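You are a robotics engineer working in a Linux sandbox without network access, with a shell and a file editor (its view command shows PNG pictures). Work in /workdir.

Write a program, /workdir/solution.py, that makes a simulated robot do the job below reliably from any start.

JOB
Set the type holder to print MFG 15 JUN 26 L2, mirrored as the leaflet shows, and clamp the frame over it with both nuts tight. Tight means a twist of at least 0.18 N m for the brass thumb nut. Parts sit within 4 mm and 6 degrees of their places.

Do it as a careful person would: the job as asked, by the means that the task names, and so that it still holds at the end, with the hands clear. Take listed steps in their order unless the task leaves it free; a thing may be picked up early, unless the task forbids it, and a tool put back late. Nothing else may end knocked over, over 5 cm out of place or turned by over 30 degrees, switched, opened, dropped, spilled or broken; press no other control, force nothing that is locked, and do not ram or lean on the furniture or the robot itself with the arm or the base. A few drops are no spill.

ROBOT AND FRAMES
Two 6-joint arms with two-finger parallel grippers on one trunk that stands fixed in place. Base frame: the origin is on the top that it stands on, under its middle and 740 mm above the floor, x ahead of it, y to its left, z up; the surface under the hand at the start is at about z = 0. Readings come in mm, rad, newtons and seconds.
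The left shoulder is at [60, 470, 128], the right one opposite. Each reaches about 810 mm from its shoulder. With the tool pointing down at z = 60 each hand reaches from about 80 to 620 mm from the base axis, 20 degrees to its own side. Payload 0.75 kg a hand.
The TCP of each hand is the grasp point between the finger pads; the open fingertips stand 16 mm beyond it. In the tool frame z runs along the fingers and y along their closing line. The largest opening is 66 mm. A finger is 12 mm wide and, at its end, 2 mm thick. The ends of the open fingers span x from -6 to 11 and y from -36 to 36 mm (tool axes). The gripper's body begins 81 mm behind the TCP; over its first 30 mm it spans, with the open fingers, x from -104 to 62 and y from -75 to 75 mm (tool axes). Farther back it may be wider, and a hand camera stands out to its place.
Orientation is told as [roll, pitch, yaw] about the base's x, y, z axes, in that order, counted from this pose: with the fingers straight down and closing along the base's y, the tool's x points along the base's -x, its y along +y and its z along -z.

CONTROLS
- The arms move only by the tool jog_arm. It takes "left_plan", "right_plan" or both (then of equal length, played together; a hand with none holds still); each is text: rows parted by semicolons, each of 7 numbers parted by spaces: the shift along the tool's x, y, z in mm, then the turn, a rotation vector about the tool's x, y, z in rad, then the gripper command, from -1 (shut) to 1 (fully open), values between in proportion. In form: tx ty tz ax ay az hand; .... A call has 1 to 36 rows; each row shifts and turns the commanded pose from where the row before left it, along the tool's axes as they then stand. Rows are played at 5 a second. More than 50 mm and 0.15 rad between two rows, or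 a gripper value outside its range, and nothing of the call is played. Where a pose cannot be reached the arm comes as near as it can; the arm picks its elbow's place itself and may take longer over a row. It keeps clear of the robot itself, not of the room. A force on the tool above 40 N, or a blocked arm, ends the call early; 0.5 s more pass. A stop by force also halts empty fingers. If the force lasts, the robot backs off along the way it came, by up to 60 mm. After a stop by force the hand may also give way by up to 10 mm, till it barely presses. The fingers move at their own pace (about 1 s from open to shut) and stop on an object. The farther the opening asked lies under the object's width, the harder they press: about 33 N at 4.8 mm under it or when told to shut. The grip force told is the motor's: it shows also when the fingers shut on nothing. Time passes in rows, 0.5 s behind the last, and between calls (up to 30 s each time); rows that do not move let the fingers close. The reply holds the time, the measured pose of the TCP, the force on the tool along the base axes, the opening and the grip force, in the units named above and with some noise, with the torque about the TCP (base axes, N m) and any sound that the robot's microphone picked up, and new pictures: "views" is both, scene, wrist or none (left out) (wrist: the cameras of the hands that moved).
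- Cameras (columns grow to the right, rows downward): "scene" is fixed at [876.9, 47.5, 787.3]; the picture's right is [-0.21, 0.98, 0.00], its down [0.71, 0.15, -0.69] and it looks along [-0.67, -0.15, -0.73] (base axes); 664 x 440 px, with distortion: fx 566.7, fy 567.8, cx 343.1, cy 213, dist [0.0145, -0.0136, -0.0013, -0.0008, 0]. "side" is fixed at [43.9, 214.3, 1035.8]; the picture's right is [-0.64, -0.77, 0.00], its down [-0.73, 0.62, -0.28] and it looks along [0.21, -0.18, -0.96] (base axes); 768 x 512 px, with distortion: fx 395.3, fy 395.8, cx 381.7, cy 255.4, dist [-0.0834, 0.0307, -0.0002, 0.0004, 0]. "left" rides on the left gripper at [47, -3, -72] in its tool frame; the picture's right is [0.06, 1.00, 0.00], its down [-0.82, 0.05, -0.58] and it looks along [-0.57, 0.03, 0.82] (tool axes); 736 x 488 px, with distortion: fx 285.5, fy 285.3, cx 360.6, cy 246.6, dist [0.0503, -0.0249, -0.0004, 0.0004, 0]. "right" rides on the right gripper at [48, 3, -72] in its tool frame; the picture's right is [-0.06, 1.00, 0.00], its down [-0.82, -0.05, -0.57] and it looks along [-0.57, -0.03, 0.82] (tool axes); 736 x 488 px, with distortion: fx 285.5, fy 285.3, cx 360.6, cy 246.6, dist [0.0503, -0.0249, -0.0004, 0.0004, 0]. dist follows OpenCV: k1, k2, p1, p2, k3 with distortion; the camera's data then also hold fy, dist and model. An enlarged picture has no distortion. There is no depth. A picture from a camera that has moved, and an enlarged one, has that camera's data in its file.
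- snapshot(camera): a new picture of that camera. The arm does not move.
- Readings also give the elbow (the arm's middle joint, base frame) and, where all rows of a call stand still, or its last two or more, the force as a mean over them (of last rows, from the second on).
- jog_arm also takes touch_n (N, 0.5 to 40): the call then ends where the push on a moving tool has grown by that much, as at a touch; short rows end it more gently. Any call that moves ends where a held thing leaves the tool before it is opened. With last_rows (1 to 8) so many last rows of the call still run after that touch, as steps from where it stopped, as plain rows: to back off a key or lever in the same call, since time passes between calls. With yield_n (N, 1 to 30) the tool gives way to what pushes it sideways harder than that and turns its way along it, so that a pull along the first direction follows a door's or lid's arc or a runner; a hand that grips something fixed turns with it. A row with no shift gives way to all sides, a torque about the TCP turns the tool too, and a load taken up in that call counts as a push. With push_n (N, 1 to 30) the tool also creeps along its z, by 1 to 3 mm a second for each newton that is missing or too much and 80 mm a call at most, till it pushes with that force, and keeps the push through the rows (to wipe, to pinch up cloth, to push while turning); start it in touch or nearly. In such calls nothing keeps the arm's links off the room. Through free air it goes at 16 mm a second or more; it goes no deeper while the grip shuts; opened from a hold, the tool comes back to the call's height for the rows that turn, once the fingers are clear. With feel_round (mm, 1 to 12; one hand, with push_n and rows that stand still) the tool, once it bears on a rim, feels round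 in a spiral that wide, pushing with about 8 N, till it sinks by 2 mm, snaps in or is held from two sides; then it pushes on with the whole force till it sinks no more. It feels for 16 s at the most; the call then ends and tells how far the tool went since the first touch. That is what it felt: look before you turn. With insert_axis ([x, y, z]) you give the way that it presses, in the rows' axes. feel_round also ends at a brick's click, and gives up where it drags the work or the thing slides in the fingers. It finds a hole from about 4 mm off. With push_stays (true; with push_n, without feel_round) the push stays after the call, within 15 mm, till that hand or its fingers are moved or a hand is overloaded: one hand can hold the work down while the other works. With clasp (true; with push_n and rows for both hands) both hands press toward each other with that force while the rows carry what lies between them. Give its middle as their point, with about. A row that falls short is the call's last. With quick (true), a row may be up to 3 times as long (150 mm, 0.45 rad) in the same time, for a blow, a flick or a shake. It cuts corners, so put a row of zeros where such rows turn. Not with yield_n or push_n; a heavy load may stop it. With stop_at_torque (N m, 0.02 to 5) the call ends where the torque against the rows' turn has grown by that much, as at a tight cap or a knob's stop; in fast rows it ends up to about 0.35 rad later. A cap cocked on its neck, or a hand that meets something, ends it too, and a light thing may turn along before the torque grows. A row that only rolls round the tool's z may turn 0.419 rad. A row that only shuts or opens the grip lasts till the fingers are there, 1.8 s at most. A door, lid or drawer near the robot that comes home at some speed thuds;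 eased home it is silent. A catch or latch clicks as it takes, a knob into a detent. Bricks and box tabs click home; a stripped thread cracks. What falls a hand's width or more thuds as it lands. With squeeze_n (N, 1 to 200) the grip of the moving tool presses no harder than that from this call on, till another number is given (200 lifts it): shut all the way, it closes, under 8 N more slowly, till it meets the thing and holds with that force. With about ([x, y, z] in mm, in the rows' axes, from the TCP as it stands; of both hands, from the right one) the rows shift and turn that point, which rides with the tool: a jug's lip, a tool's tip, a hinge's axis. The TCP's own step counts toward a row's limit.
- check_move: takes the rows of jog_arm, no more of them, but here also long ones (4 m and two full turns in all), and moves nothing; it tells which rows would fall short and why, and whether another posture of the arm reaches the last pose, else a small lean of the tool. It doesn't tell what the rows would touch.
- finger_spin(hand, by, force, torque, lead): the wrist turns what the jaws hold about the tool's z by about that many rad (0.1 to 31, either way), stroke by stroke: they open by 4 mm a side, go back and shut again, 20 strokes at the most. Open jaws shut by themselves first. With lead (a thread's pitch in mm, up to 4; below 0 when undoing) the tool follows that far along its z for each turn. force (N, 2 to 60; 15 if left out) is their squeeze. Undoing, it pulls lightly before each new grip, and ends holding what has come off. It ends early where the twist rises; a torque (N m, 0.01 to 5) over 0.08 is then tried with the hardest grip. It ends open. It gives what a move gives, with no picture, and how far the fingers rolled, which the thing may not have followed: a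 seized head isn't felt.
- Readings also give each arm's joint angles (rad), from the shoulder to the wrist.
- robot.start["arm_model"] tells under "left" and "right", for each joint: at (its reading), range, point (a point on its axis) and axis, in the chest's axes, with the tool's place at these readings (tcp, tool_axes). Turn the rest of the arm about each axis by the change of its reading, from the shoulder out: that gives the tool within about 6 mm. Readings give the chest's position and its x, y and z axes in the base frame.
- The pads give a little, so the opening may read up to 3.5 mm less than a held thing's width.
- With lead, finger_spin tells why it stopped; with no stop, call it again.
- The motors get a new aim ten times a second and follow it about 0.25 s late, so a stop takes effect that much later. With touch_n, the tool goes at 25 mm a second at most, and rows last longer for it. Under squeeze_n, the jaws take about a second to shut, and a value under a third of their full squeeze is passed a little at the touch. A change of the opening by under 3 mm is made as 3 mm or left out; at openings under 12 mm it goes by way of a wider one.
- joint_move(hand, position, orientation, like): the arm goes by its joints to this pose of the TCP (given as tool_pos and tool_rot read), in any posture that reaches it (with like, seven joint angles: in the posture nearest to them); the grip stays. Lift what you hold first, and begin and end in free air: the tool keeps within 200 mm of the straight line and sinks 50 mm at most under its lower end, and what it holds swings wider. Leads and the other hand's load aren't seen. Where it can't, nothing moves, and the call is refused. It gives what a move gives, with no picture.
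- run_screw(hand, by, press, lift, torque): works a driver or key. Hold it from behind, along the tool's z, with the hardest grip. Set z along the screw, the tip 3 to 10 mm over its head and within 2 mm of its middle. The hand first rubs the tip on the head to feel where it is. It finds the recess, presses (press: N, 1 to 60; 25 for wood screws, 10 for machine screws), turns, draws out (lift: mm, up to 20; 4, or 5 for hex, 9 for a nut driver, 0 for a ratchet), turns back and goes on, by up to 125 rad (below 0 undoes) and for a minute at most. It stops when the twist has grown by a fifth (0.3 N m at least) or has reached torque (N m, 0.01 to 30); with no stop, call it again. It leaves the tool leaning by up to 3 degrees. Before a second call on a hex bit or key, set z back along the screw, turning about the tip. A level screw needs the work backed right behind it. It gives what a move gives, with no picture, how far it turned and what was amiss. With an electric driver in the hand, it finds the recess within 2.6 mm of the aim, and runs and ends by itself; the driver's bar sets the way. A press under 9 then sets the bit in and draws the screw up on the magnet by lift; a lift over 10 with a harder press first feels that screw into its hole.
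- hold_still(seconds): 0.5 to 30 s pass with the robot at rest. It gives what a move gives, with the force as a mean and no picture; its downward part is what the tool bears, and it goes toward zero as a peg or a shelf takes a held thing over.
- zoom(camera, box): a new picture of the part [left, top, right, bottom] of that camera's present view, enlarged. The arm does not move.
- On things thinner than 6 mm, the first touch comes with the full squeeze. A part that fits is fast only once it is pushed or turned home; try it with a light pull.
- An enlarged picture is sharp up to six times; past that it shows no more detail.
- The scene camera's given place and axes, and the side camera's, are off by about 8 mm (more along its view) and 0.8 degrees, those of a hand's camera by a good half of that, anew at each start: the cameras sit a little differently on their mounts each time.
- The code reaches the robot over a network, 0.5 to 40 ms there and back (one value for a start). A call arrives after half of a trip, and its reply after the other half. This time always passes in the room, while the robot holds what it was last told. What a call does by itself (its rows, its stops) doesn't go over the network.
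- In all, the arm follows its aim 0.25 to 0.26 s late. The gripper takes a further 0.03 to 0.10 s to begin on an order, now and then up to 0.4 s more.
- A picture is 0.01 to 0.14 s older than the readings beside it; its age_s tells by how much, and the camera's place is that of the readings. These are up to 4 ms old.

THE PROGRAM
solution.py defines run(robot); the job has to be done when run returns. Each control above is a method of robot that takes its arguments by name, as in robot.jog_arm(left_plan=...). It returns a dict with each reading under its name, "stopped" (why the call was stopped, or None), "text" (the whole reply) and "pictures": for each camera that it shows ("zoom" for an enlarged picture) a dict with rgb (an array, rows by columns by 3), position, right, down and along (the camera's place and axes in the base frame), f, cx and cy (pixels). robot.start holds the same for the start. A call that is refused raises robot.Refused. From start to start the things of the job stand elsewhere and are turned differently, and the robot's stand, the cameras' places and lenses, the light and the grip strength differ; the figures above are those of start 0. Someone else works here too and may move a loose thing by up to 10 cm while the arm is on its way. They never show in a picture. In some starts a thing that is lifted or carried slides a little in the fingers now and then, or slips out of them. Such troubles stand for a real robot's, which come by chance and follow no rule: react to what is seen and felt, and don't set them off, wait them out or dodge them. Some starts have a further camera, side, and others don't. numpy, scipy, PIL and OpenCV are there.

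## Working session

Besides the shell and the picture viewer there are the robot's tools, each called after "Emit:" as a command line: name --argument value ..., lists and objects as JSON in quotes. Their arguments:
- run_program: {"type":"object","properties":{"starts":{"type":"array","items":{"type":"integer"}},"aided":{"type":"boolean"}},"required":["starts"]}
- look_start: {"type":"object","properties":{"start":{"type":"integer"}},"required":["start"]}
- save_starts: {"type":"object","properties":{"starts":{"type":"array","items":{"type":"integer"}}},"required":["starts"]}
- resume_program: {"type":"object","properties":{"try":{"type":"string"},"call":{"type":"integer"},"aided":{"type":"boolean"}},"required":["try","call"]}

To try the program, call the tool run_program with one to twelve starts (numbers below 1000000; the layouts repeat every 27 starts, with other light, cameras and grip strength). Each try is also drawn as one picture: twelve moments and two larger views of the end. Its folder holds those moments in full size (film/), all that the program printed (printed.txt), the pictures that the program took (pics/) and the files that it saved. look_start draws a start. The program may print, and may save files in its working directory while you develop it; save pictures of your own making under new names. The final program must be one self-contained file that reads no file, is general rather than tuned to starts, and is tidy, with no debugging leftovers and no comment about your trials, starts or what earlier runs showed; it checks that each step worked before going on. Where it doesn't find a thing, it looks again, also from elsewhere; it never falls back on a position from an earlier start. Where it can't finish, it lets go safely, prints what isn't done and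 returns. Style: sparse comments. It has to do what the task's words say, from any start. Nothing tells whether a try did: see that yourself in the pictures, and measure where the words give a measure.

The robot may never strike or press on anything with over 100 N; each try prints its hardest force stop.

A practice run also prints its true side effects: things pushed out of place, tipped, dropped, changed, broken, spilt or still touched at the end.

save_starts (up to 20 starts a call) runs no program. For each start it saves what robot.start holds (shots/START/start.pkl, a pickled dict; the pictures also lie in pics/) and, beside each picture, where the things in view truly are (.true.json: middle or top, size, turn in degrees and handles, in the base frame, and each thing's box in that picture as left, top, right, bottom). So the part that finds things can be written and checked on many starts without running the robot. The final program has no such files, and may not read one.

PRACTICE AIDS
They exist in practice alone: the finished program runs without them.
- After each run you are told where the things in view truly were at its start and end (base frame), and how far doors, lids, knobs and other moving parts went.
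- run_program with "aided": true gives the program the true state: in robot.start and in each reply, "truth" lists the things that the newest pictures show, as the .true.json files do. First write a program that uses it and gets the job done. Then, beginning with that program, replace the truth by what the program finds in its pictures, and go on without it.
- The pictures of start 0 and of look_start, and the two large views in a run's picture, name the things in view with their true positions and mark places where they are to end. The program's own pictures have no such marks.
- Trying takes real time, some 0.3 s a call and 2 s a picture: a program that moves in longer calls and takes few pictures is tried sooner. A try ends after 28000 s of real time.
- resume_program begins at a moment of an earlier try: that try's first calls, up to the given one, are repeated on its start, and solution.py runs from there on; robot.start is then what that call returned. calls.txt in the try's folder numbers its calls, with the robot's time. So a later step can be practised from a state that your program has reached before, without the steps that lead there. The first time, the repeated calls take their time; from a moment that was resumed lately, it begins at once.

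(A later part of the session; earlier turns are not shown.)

View /workdir/tmp/m0.png

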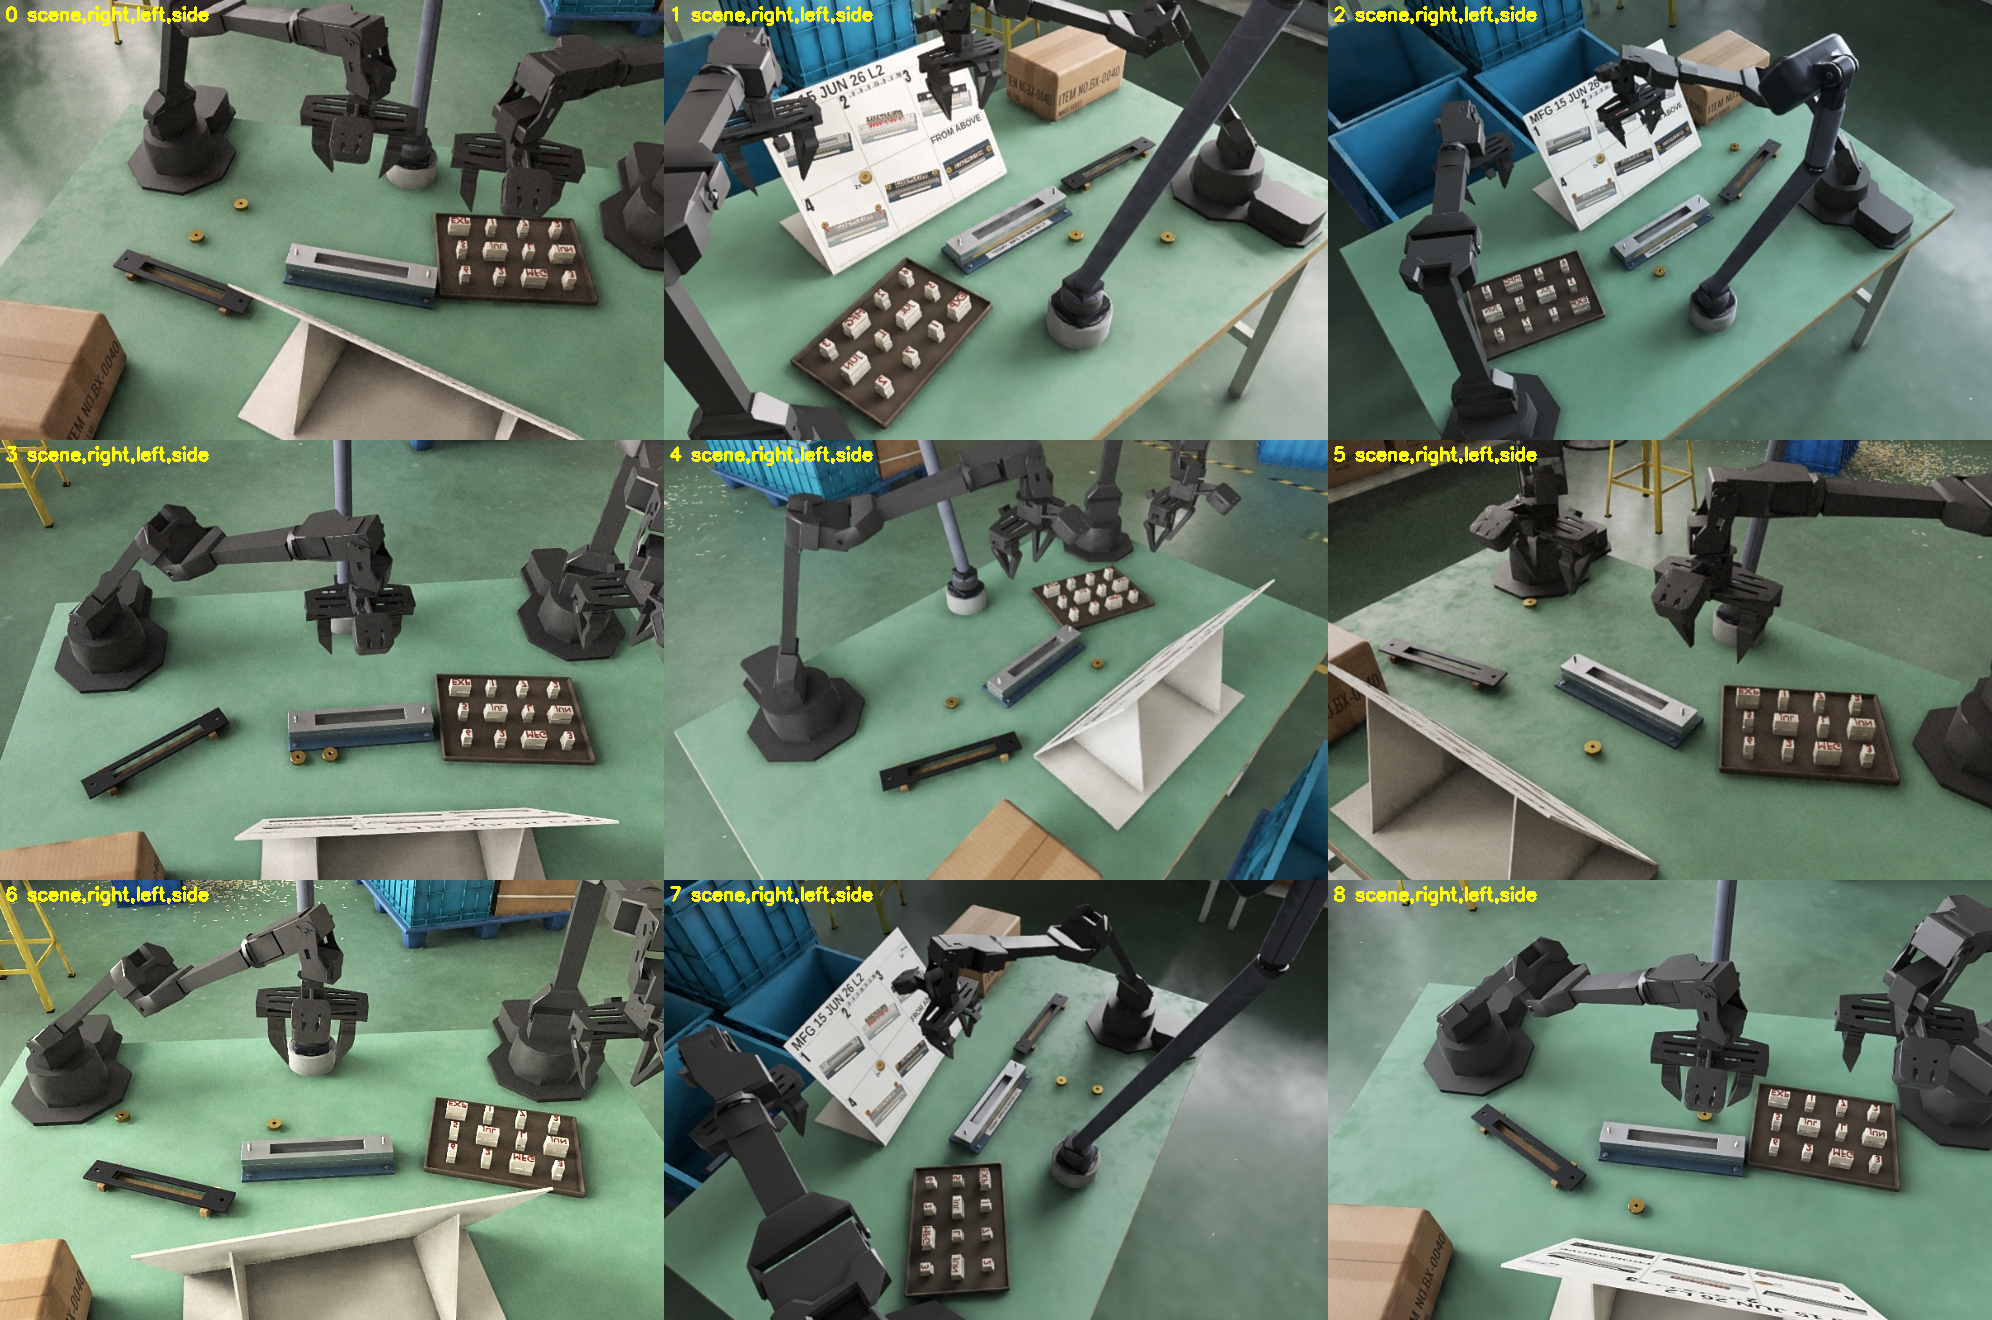

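View /workdir/tmp/m1.png

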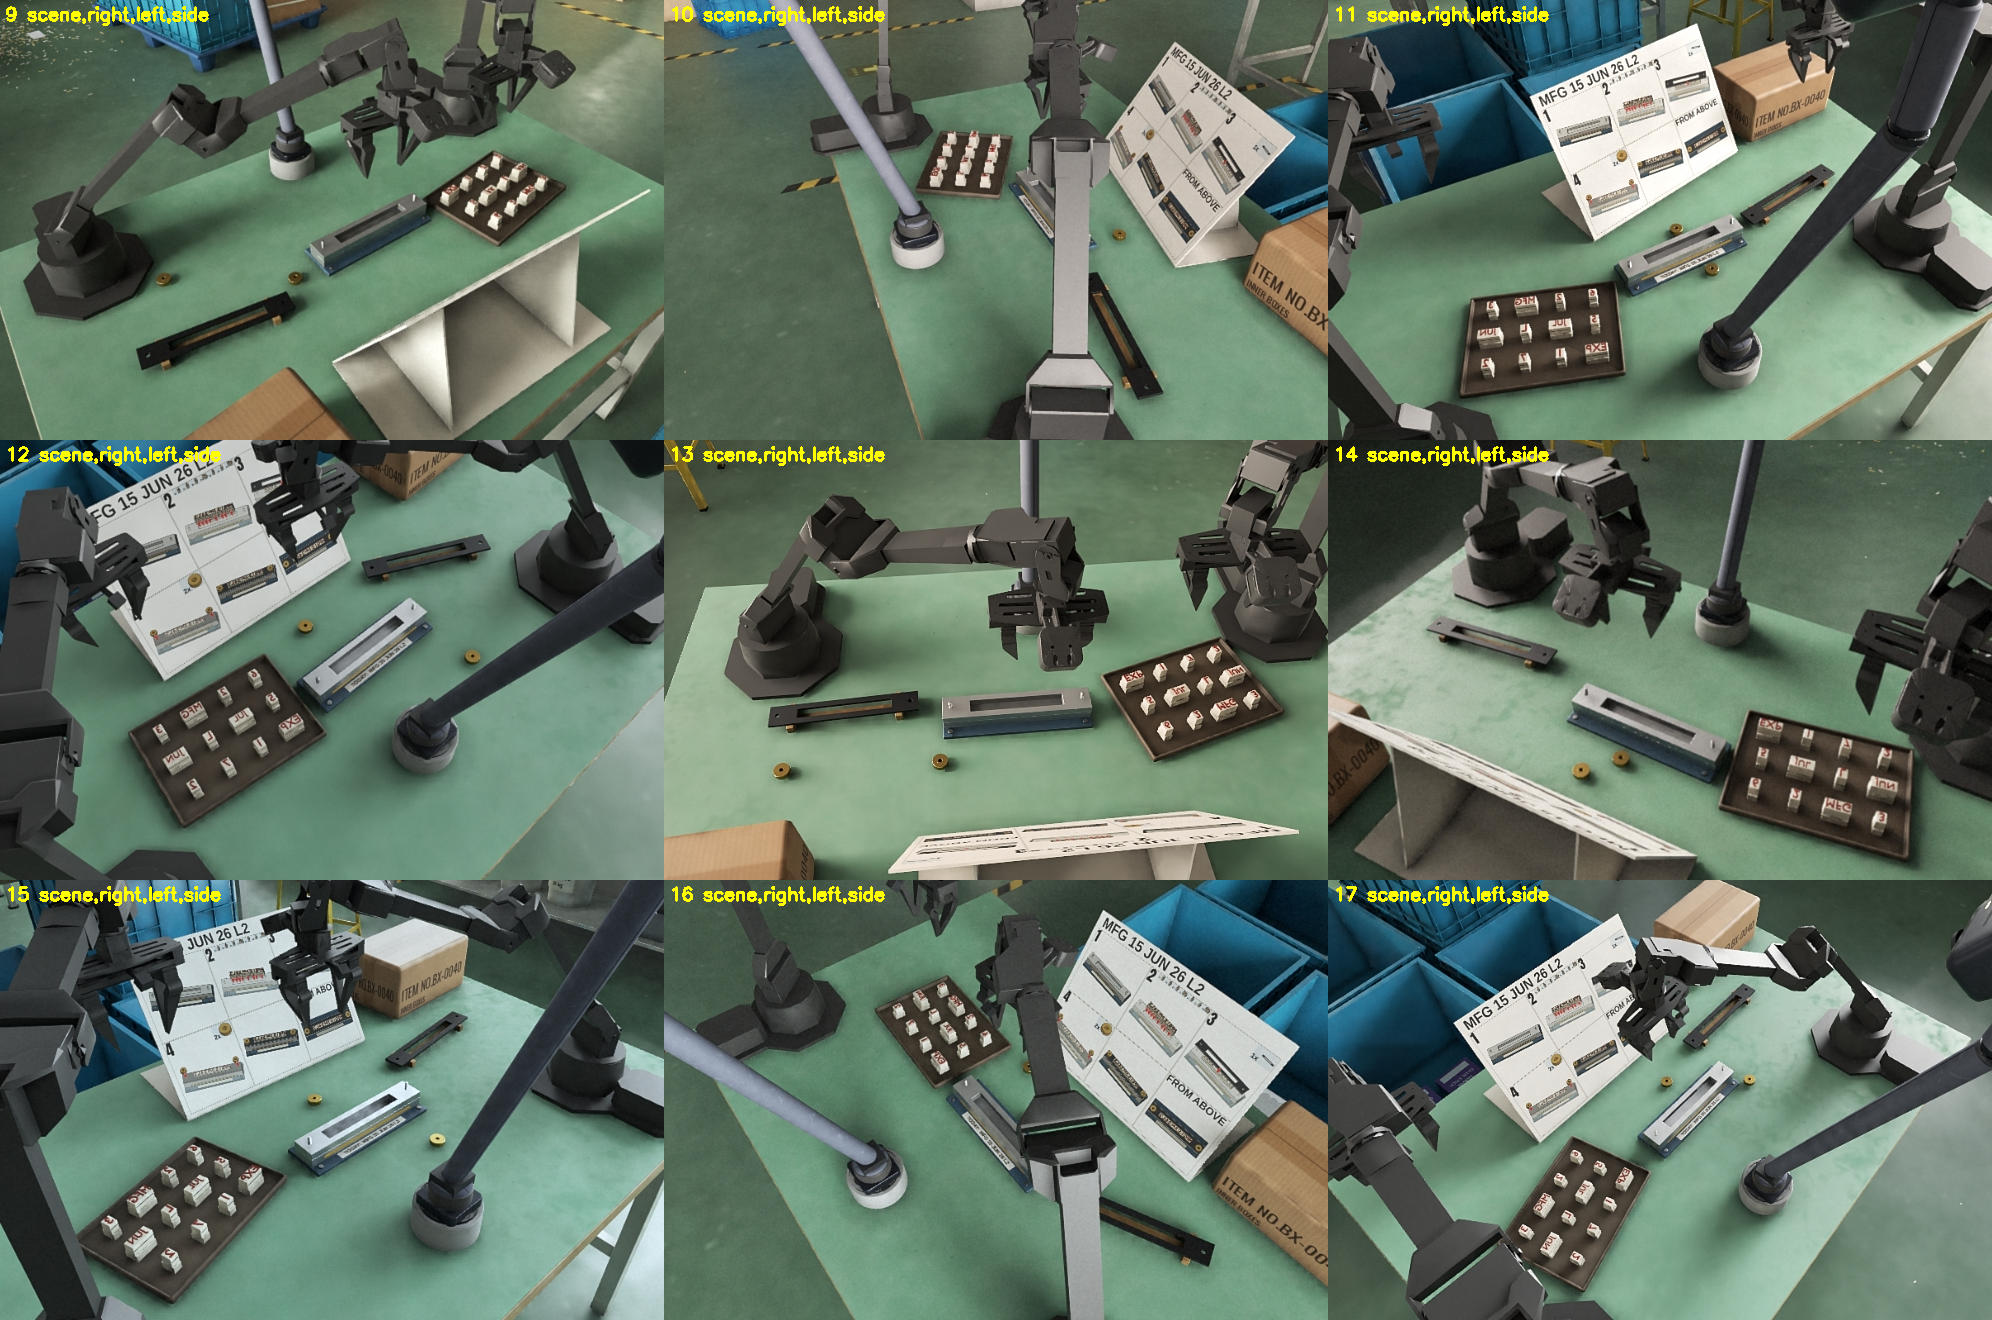

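View /workdir/tmp/m2.png

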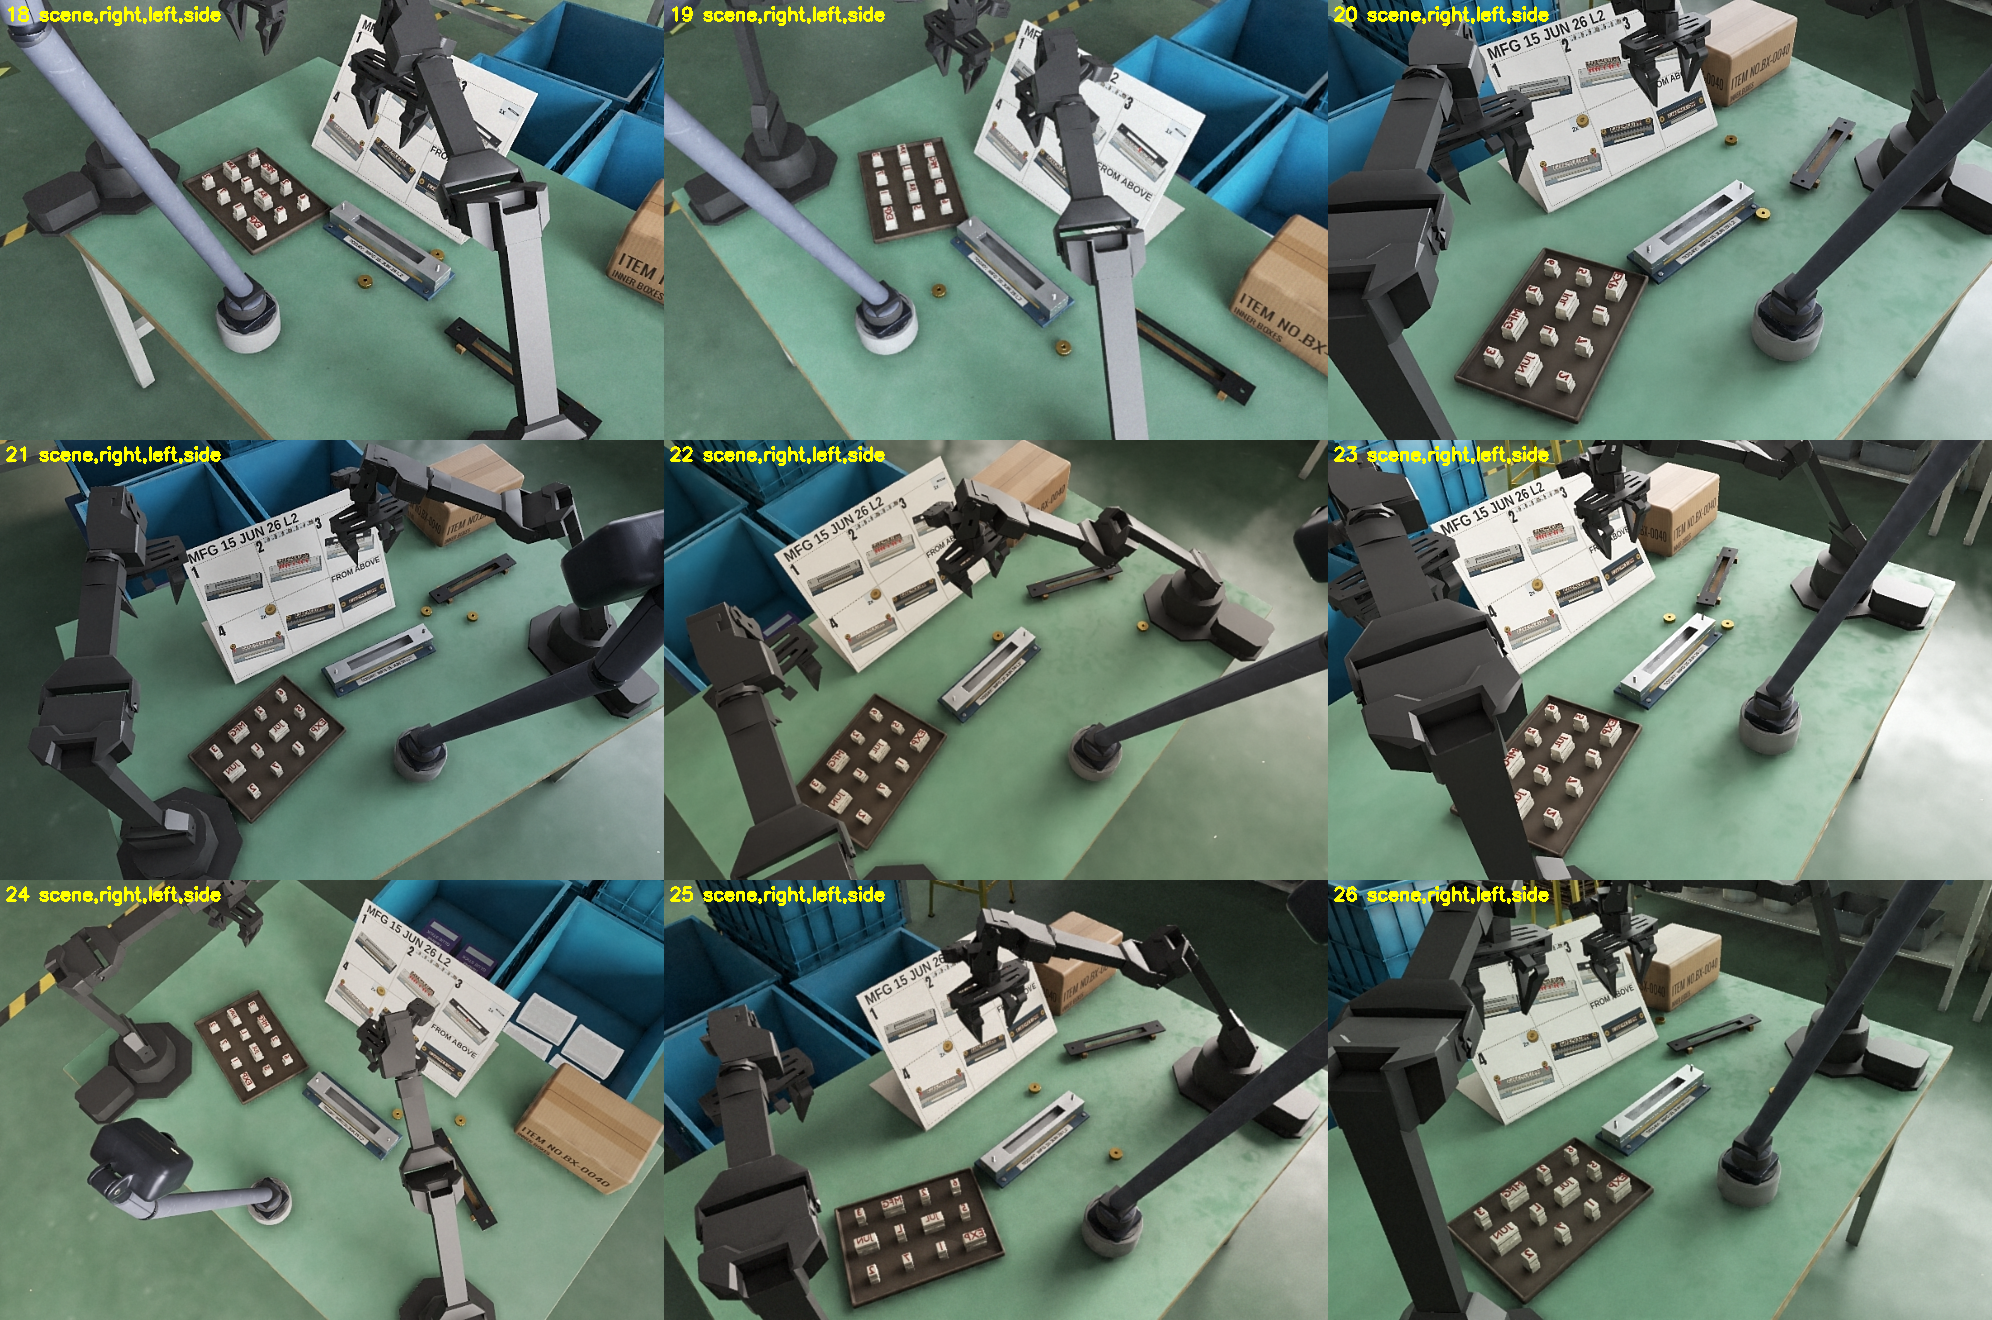

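```bash
cd /workdir; cat > solution.py <<'E'
import numpy as np, cv2
def run(robot):
    print(robot.start.keys())
    print(robot.start.get('truth'))
    boxes=[('right',[245,50,535,160]),('right',[300,215,430,300]),('right',[420,240,500,310]),('right',[280,315,420,430]),('right',[415,345,545,445]),
           ('left',[350,230,460,335]),('left',[320,360,460,465]),('left',[170,440,320,488]),('right',[0,130,250,225]),('right',[45,50,100,100]),('right',[555,30,736,100]),
           ('scene',[280,235,445,315]),('scene',[105,240,260,320]),('scene',[430,205,605,310]),('side',[200,95,395,255]),('side',[345,190,445,280]),('side',[280,262,410,390])]
    for c,b in boxes:
        r=robot.zoom(camera=c,box=b)
        p=r['pictures']['zoom']
        print(r['text'][:300]);print({k:(v if k!='rgb' else v.shape) for k,v in p.items()})
E
```

```text
(no output)
```

Emit:
run_program --starts '[0]' --aided true

```text
start 0: the program ran to its end; ended at 0 s after 17 calls; force stops 0; side effects: none; picture: runs/004_start0/film.png
truly, at the start (base frame, mm): mfg type middle [237.0, 238.0, 19.0], turned -81.0 degrees; figure one type middle [135.0, 163.0, 19.0], turned -81.0 degrees; figure five type middle [200.0, 114.0, 19.0], turned -81.0 degrees; june type middle [173.0, 286.0, 19.0], turned -81.0 degrees; figure two type middle [117.0, 278.0, 19.0], turned -81.0 degrees; figure six type middle [255.0, 123.0, 19.0], turned -81.0 degrees; letter l type middle [182.0, 229.0, 19.0], turned -81.0 degrees; figure two type middle [246.0, 180.0, 19.0], turned -81.0 degrees; clamp frame middle [365.0, -340.0, 17.0], turned -101.0 degrees; brass thumb nut middle [166.0, -306.0, 6.0], turned 48.0 degrees; brass thumb nut middle [260.0, -358.0, 6.0], turned 91.0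 degrees; leaflet middle [524.0, 52.0, 133.0], turned -105.0 degrees; july type middle [191.0, 172.0, 19.0], turned -81.0 degrees; type case middle [186.0, 200.0, 6.0], turned -81.0 degrees; exp type middle [144.0, 106.0, 19.0], turned -81.0 degrees; figure three type middle [228.0, 295.0, 19.0], turned -81.0 degrees
truly, at the end (base frame, mm): mfg type middle [237.0, 238.0, 19.0], turned -81.0 degrees; figure one type middle [135.0, 163.0, 19.0], turned -81.0 degrees; figure five type middle [200.0, 114.0, 19.0], turned -81.0 degrees; june type middle [173.0, 286.0, 19.0], turned -81.0 degrees; figure two type middle [117.0, 278.0, 19.0], turned -81.0 degrees; figure six type middle [255.0, 123.0, 19.0], turned -81.0 degrees; letter l type middle [182.0, 229.0, 19.0], turned -81.0 degrees; figure two type middle [246.0, 180.0, 19.0], turned -81.0 degrees; clamp frame middle [365.0, -340.0, 17.0], turned -101.0 degrees; brass thumb nut middle [166.0, -306.0, 6.0], turned 48.0 degrees; brass thumb nut middle [260.0, -358.0, 6.0], turned 91.0 degrees; leaflet middle [524.0, 52.0, 133.0], turned -105.0 degrees; july type middle [191.0, 172.0, 19.0], turned -81.0 degrees; type case middle [186.0, 200.0, 6.0], turned -81.0 degrees; exp type middle [144.0, 106.0, 19.0], turned -81.0 degrees; figure three type middle [228.0, 295.0, 19.0], turned -81.0 degrees
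 -0.8235]), 'f': 849.8, 'cx': 1060.9, 'cy': 445.7, 'age_s': 0.053, 'rgb': (486, 736, 3)}
9.60 times; it has an f, cx and cy of its own
{'position': array([233.7, -63.1, 322.2]), 'right': array([ 0.0535,  0.9984, -0.021 ]), 'down': array([ 0.8231, -0.0322,  0.567 ]), 'along': array([ 0.5654, -0.0477, -0.8235]), 'f': 2740.2, 'cx': 3081.4, 'cy': 1858.9, 'age_s': 0.03, 'rgb': (486, 736, 3)}
3.79 times; it has an f, cx and cy of its own
{'position': array([233.7, -63.1, 322.2]), 'right': array([ 0.0535,  0.9984, -0.021 ]), 'down': array([ 0.8231, -0.0322,  0.567 ]), 'along': array([ 0.5654, -0.0476, -0.8235]), 'f': 1083.4, 'cx': -718.5, 'cy': 934.0, 'age_s': 0.05, 'rgb': (486, 736, 3)}
4.03 times; it has an f, cx and cy of its own
{'position': array([876.9,  47.5, 787.3]), 'right': array([-0.2131,  0.977 ,  0.    ]), 'down': array([ 0.7099,  0.1548, -0.687 ]), 'along': array([-0.6713, -0.1464, -0.7266]), 'f': 2281.0, 'cx': 253.8, 'cy': -29.2, 'age_s': 0.039, 'rgb': (441, 664, 3)}
4.30 times; it has an f, cx and cy of its own
{'position': array([876.9,  47.5, 787.3]), 'right': array([-0.2131,  0.977 ,  0.    ]), 'down': array([ 0.7099,  0.1548, -0.687 ]), 'along': array([-0.6713, -0.1464, -0.7266]), 'f': 2438.0, 'cx': 1021.0, 'cy': -67.5, 'age_s': 0.026, 'rgb': (441, 664, 3)}
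3.80 times; it has an f, cx and cy of its own
{'position': array([876.9,  47.5, 787.3]), 'right': array([-0.2131,  0.977 ,  0.    ]), 'down': array([ 0.7099,  0.1548, -0.687 ]), 'along': array([-0.6713, -0.1464, -0.7266]), 'f': 2153.1, 'cx': -330.2, 'cy': 51.4, 'age_s': 0.046, 'rgb': (441, 664, 3)}
3.11 times; it has an f, cx and cy of its own
{'position': array([  43.9,  214.3, 1035.8]), 'right': array([-0.6437, -0.7653,  0.    ]), 'down': array([-0.7345,  0.6178, -0.2809]), 'along': array([ 0.215 , -0.1808, -0.9597]), 'f': 1231.0, 'cx': 654.2, 'cy': 513.3, 'age_s': 0.022, 'rgb': (512, 768, 3)}
5.67 times; it has an f, cx and cy of its own
{'position': array([  43.9,  214.3, 1035.8]), 'right': array([-0.6437, -0.7653,  0.    ]), 'down': array([-0.7345,  0.6178, -0.2809]), 'along': array([ 0.215 , -0.1808, -0.9597]), 'f': 2241.9, 'cx': 308.1, 'cy': 372.1, 'age_s': 0.042, 'rgb': (512, 768, 3)}
3.94 times; it has an f, cx and cy of its own
{'position': array([  43.9,  214.3, 1035.8]), 'right': array([-0.6437, -0.7653,  0.    ]), 'down': array([-0.7345,  0.6178, -0.2809]), 'along': array([ 0.215 , -0.1808, -0.9597]), 'f': 1558.4, 'cx': 531.0, 'cy': -26.2, 'age_s': 0.028, 'rgb': (512, 768, 3)}
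```

```bash
cd /workdir; ls runs/004_start0 runs/004_start0/pics; head -c 3000 runs/004_start0/printed.txt; cat runs/004_start0/calls.txt; cat > tmp/cat.py <<'E'
import sys,cv2,numpy as np
# usage: cat.py out cols scale files...
out,cols,sc=sys.argv[1],int(sys.argv[2]),float(sys.argv[3])
ims=[]
for f in sys.argv[4:]:
    rot=f.endswith(':r')
    if rot:f=f[:-2]
    im=cv2.imread(f)
    if rot: im=im[::-1,::-1].copy()
    im=cv2.resize(im,None,fx=sc,fy=sc,interpolation=cv2.INTER_AREA if sc<1 else cv2.INTER_CUBIC)
    cv2.putText(im,f.split('/')[-1][:-4],(3,14),0,0.5,(0,255,255),1)
    ims.append(im)
H=max(i.shape[0] for i in ims);W=max(i.shape[1] for i in ims)
rows=(len(ims)+cols-1)//cols
c=np.zeros((rows*H,cols*W,3),np.uint8)
for k,i in enumerate(ims): c[k//cols*H:k//cols*H+i.shape[0],k%cols*W:k%cols*W+i.shape[1]]=i
cv2.imwrite(out,c)
E
P=runs/004_start0/pics; python3 tmp/cat.py tmp/a.png 2 1 $(for i in 1 2 3 4 5 6; do echo $P/00${i}_zoom.png:r; done);python3 tmp/cat.py tmp/b.png 2 1 $(for i in 07 08 09 10 11; do echo $P/0${i}_zoom.png:r; done) $P/012_zoom.png; python3 tmp/cat.py tmp/c.png 2 1 $P/01[3-7]_zoom.png
```

```text
runs/004_start0:
calls.txt
film
film.png
pics
printed.txt
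solution.py

runs/004_start0/pics:
000_left.json
000_left.png
000_right.json
000_right.png
000_scene.json
000_scene.png
000_side.json
000_side.png
001_zoom.json
001_zoom.png
002_zoom.json
002_zoom.png
003_zoom.json
003_zoom.png
004_zoom.json
004_zoom.png
005_zoom.json
005_zoom.png
006_zoom.json
006_zoom.png
007_zoom.json
007_zoom.png
008_zoom.json
008_zoom.png
009_zoom.json
009_zoom.png
010_zoom.json
010_zoom.png
011_zoom.json
011_zoom.png
012_zoom.json
012_zoom.png
013_zoom.json
013_zoom.png
014_zoom.json
014_zoom.png
015_zoom.json
015_zoom.png
016_zoom.json
016_zoom.png
017_zoom.json
017_zoom.png
dict_keys(['stopped', 'text', 'clock', 'left_tool_pos', 'left_tool_rot', 'left_force', 'left_moment', 'left_grip_width', 'left_finger_force', 'left_joint angles', 'left_elbow', 'right_tool_pos', 'right_tool_rot', 'right_force', 'right_moment', 'right_grip_width', 'right_finger_force', 'right_joint angles', 'right_elbow', 'chest position', 'chest axes', 'truth', 'pictures', 'arm_model'])
[{'name': 'mfg type', 'centre': [237.0, 238.0, 19.0], 'size': [36.0, 22.0, 30.0], 'yaw': -81.0, 'tilt': 0, 'foot_top_z': [4.0, 34.0]}, {'name': 'figure one type', 'centre': [135.0, 163.0, 19.0], 'size': [14.0, 22.0, 30.0], 'yaw': -81.0, 'tilt': 0, 'foot_top_z': [4.0, 34.0]}, {'name': 'figure five type', 'centre': [200.0, 114.0, 19.0], 'size': [14.0, 22.0, 30.0], 'yaw': -81.0, 'tilt': 0, 'foot_top_z': [4.0, 34.0]}, {'name': 'june type', 'centre': [173.0, 286.0, 19.0], 'size': [36.0, 22.0, 30.0], 'yaw': -81.0, 'tilt': 0, 'foot_top_z': [4.0, 34.0]}, {'name': 'figure two type', 'centre': [117.0, 278.0, 19.0], 'size': [14.0, 22.0, 30.0], 'yaw': -81.0, 'tilt': 0, 'foot_top_z': [4.0, 34.0]}, {'name': 'figure six type', 'centre': [255.0, 123.0, 19.0], 'size': [14.0, 22.0, 30.0], 'yaw': -81.0, 'tilt': 0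, 'foot_top_z': [4.0, 34.0]}, {'name': 'letter l type', 'centre': [182.0, 229.0, 19.0], 'size': [14.0, 22.0, 30.0], 'yaw': -81.0, 'tilt': 0, 'foot_top_z': [4.0, 34.0]}, {'name': 'figure two type', 'centre': [246.0, 180.0, 19.0], 'size': [14.0, 22.0, 30.0], 'yaw': -81.0, 'tilt': 0, 'foot_top_z': [4.0, 34.0]}, {'name': 'clamp frame', 'centre': [365.0, -340.0, 17.0], 'size': [252.0, 40.0, 5.0], 'yaw': -101.0, 'tilt': 0, 'foot_top_z': [14.0, 19.0]}, {'name': 'brass thumb nut', 'centre': [166.0, -306.0, 6.0], 'size': [26.0, 26.0, 11.0], 'yaw': 48.0, 'tilt': 0, 'foot_top_z': [0.0, 11.0]}, {'name': 'brass thumb nut', 'centre': [260.0, -358.0, 6.0], 'size': [26.0, 26.0, 11.0], 'yaw': 91.0, 'tilt': 0, 'foot_top_z': [0.0, 11.0]}, {'name': 'leaflet', 'centre': [524.0, 52.0, 133.0], 'size': [420.0, 193.0, 265.0], 'yaw': -105.0, 'tilt': 0, 'foot_top_z': [0.0, 265.0]}, {'name': 'july type', 'centre': [191.0, 172.0, 19.0], 'size': [36.0, 22.0, 30.0], 'yaw': -81.0, 'tilt': 0, 'foot_top_z': [4.0, 34.0]}, {'name': 'type case', 'centre': [186.0, 200.0, 6.0], 'size': [260.0, 190.0, 12.0], 'yaw': -81.0, 'tilt': 0, 'foot_top_z': [0.0, 12.0]}, {'name': 'exp type', 'centre': [144.0, 106.0, 19.0], 'size': [36.0, 22.0, 30.0], 'yaw': -81.0, 'tilt': 0, 'foot_top_z': [4.0, 34.0]}, {'name': 'figure three type', 'centre': [228.0, 295.0, 19.0], 'size': [14.0, 22.0, 30.0], 'yaw': -81.0, 'tilt': 0, 'foot_top_z': [4.0, 34.0]}]
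2.58 times; it has an f, cx and cy of its own
{'position': array([233.7, -63.1, 322.2]), 'right': array([ 0.0535,  0.9984, -0.0211]), 'down': array([ 0.8231, -0.0322,  0.567 ]), 'along': array([ 0.5654, -0.0477, -0.8235]), 'f': 735.8, 'cx': 294.8, 'cy': 601.5, 'age_s': 0.027, 'rgb': (486, 736, 3)}
5.68 times; it has an f, cx and cy of its own
{'position': array([233.7, -63.1, 322.2]), '1 0.1 s zoom
2 0.1 s zoom
3 0.1 s zoom
4 0.1 s zoom
5 0.1 s zoom
6 0.2 s zoom
7 0.2 s zoom
8 0.2 s zoom
9 0.2 s zoom
10 0.2 s zoom
11 0.2 s zoom
12 0.3 s zoom
13 0.3 s zoom
14 0.3 s zoom
15 0.3 s zoom
16 0.3 s zoom
17 0.4 s zoom
```

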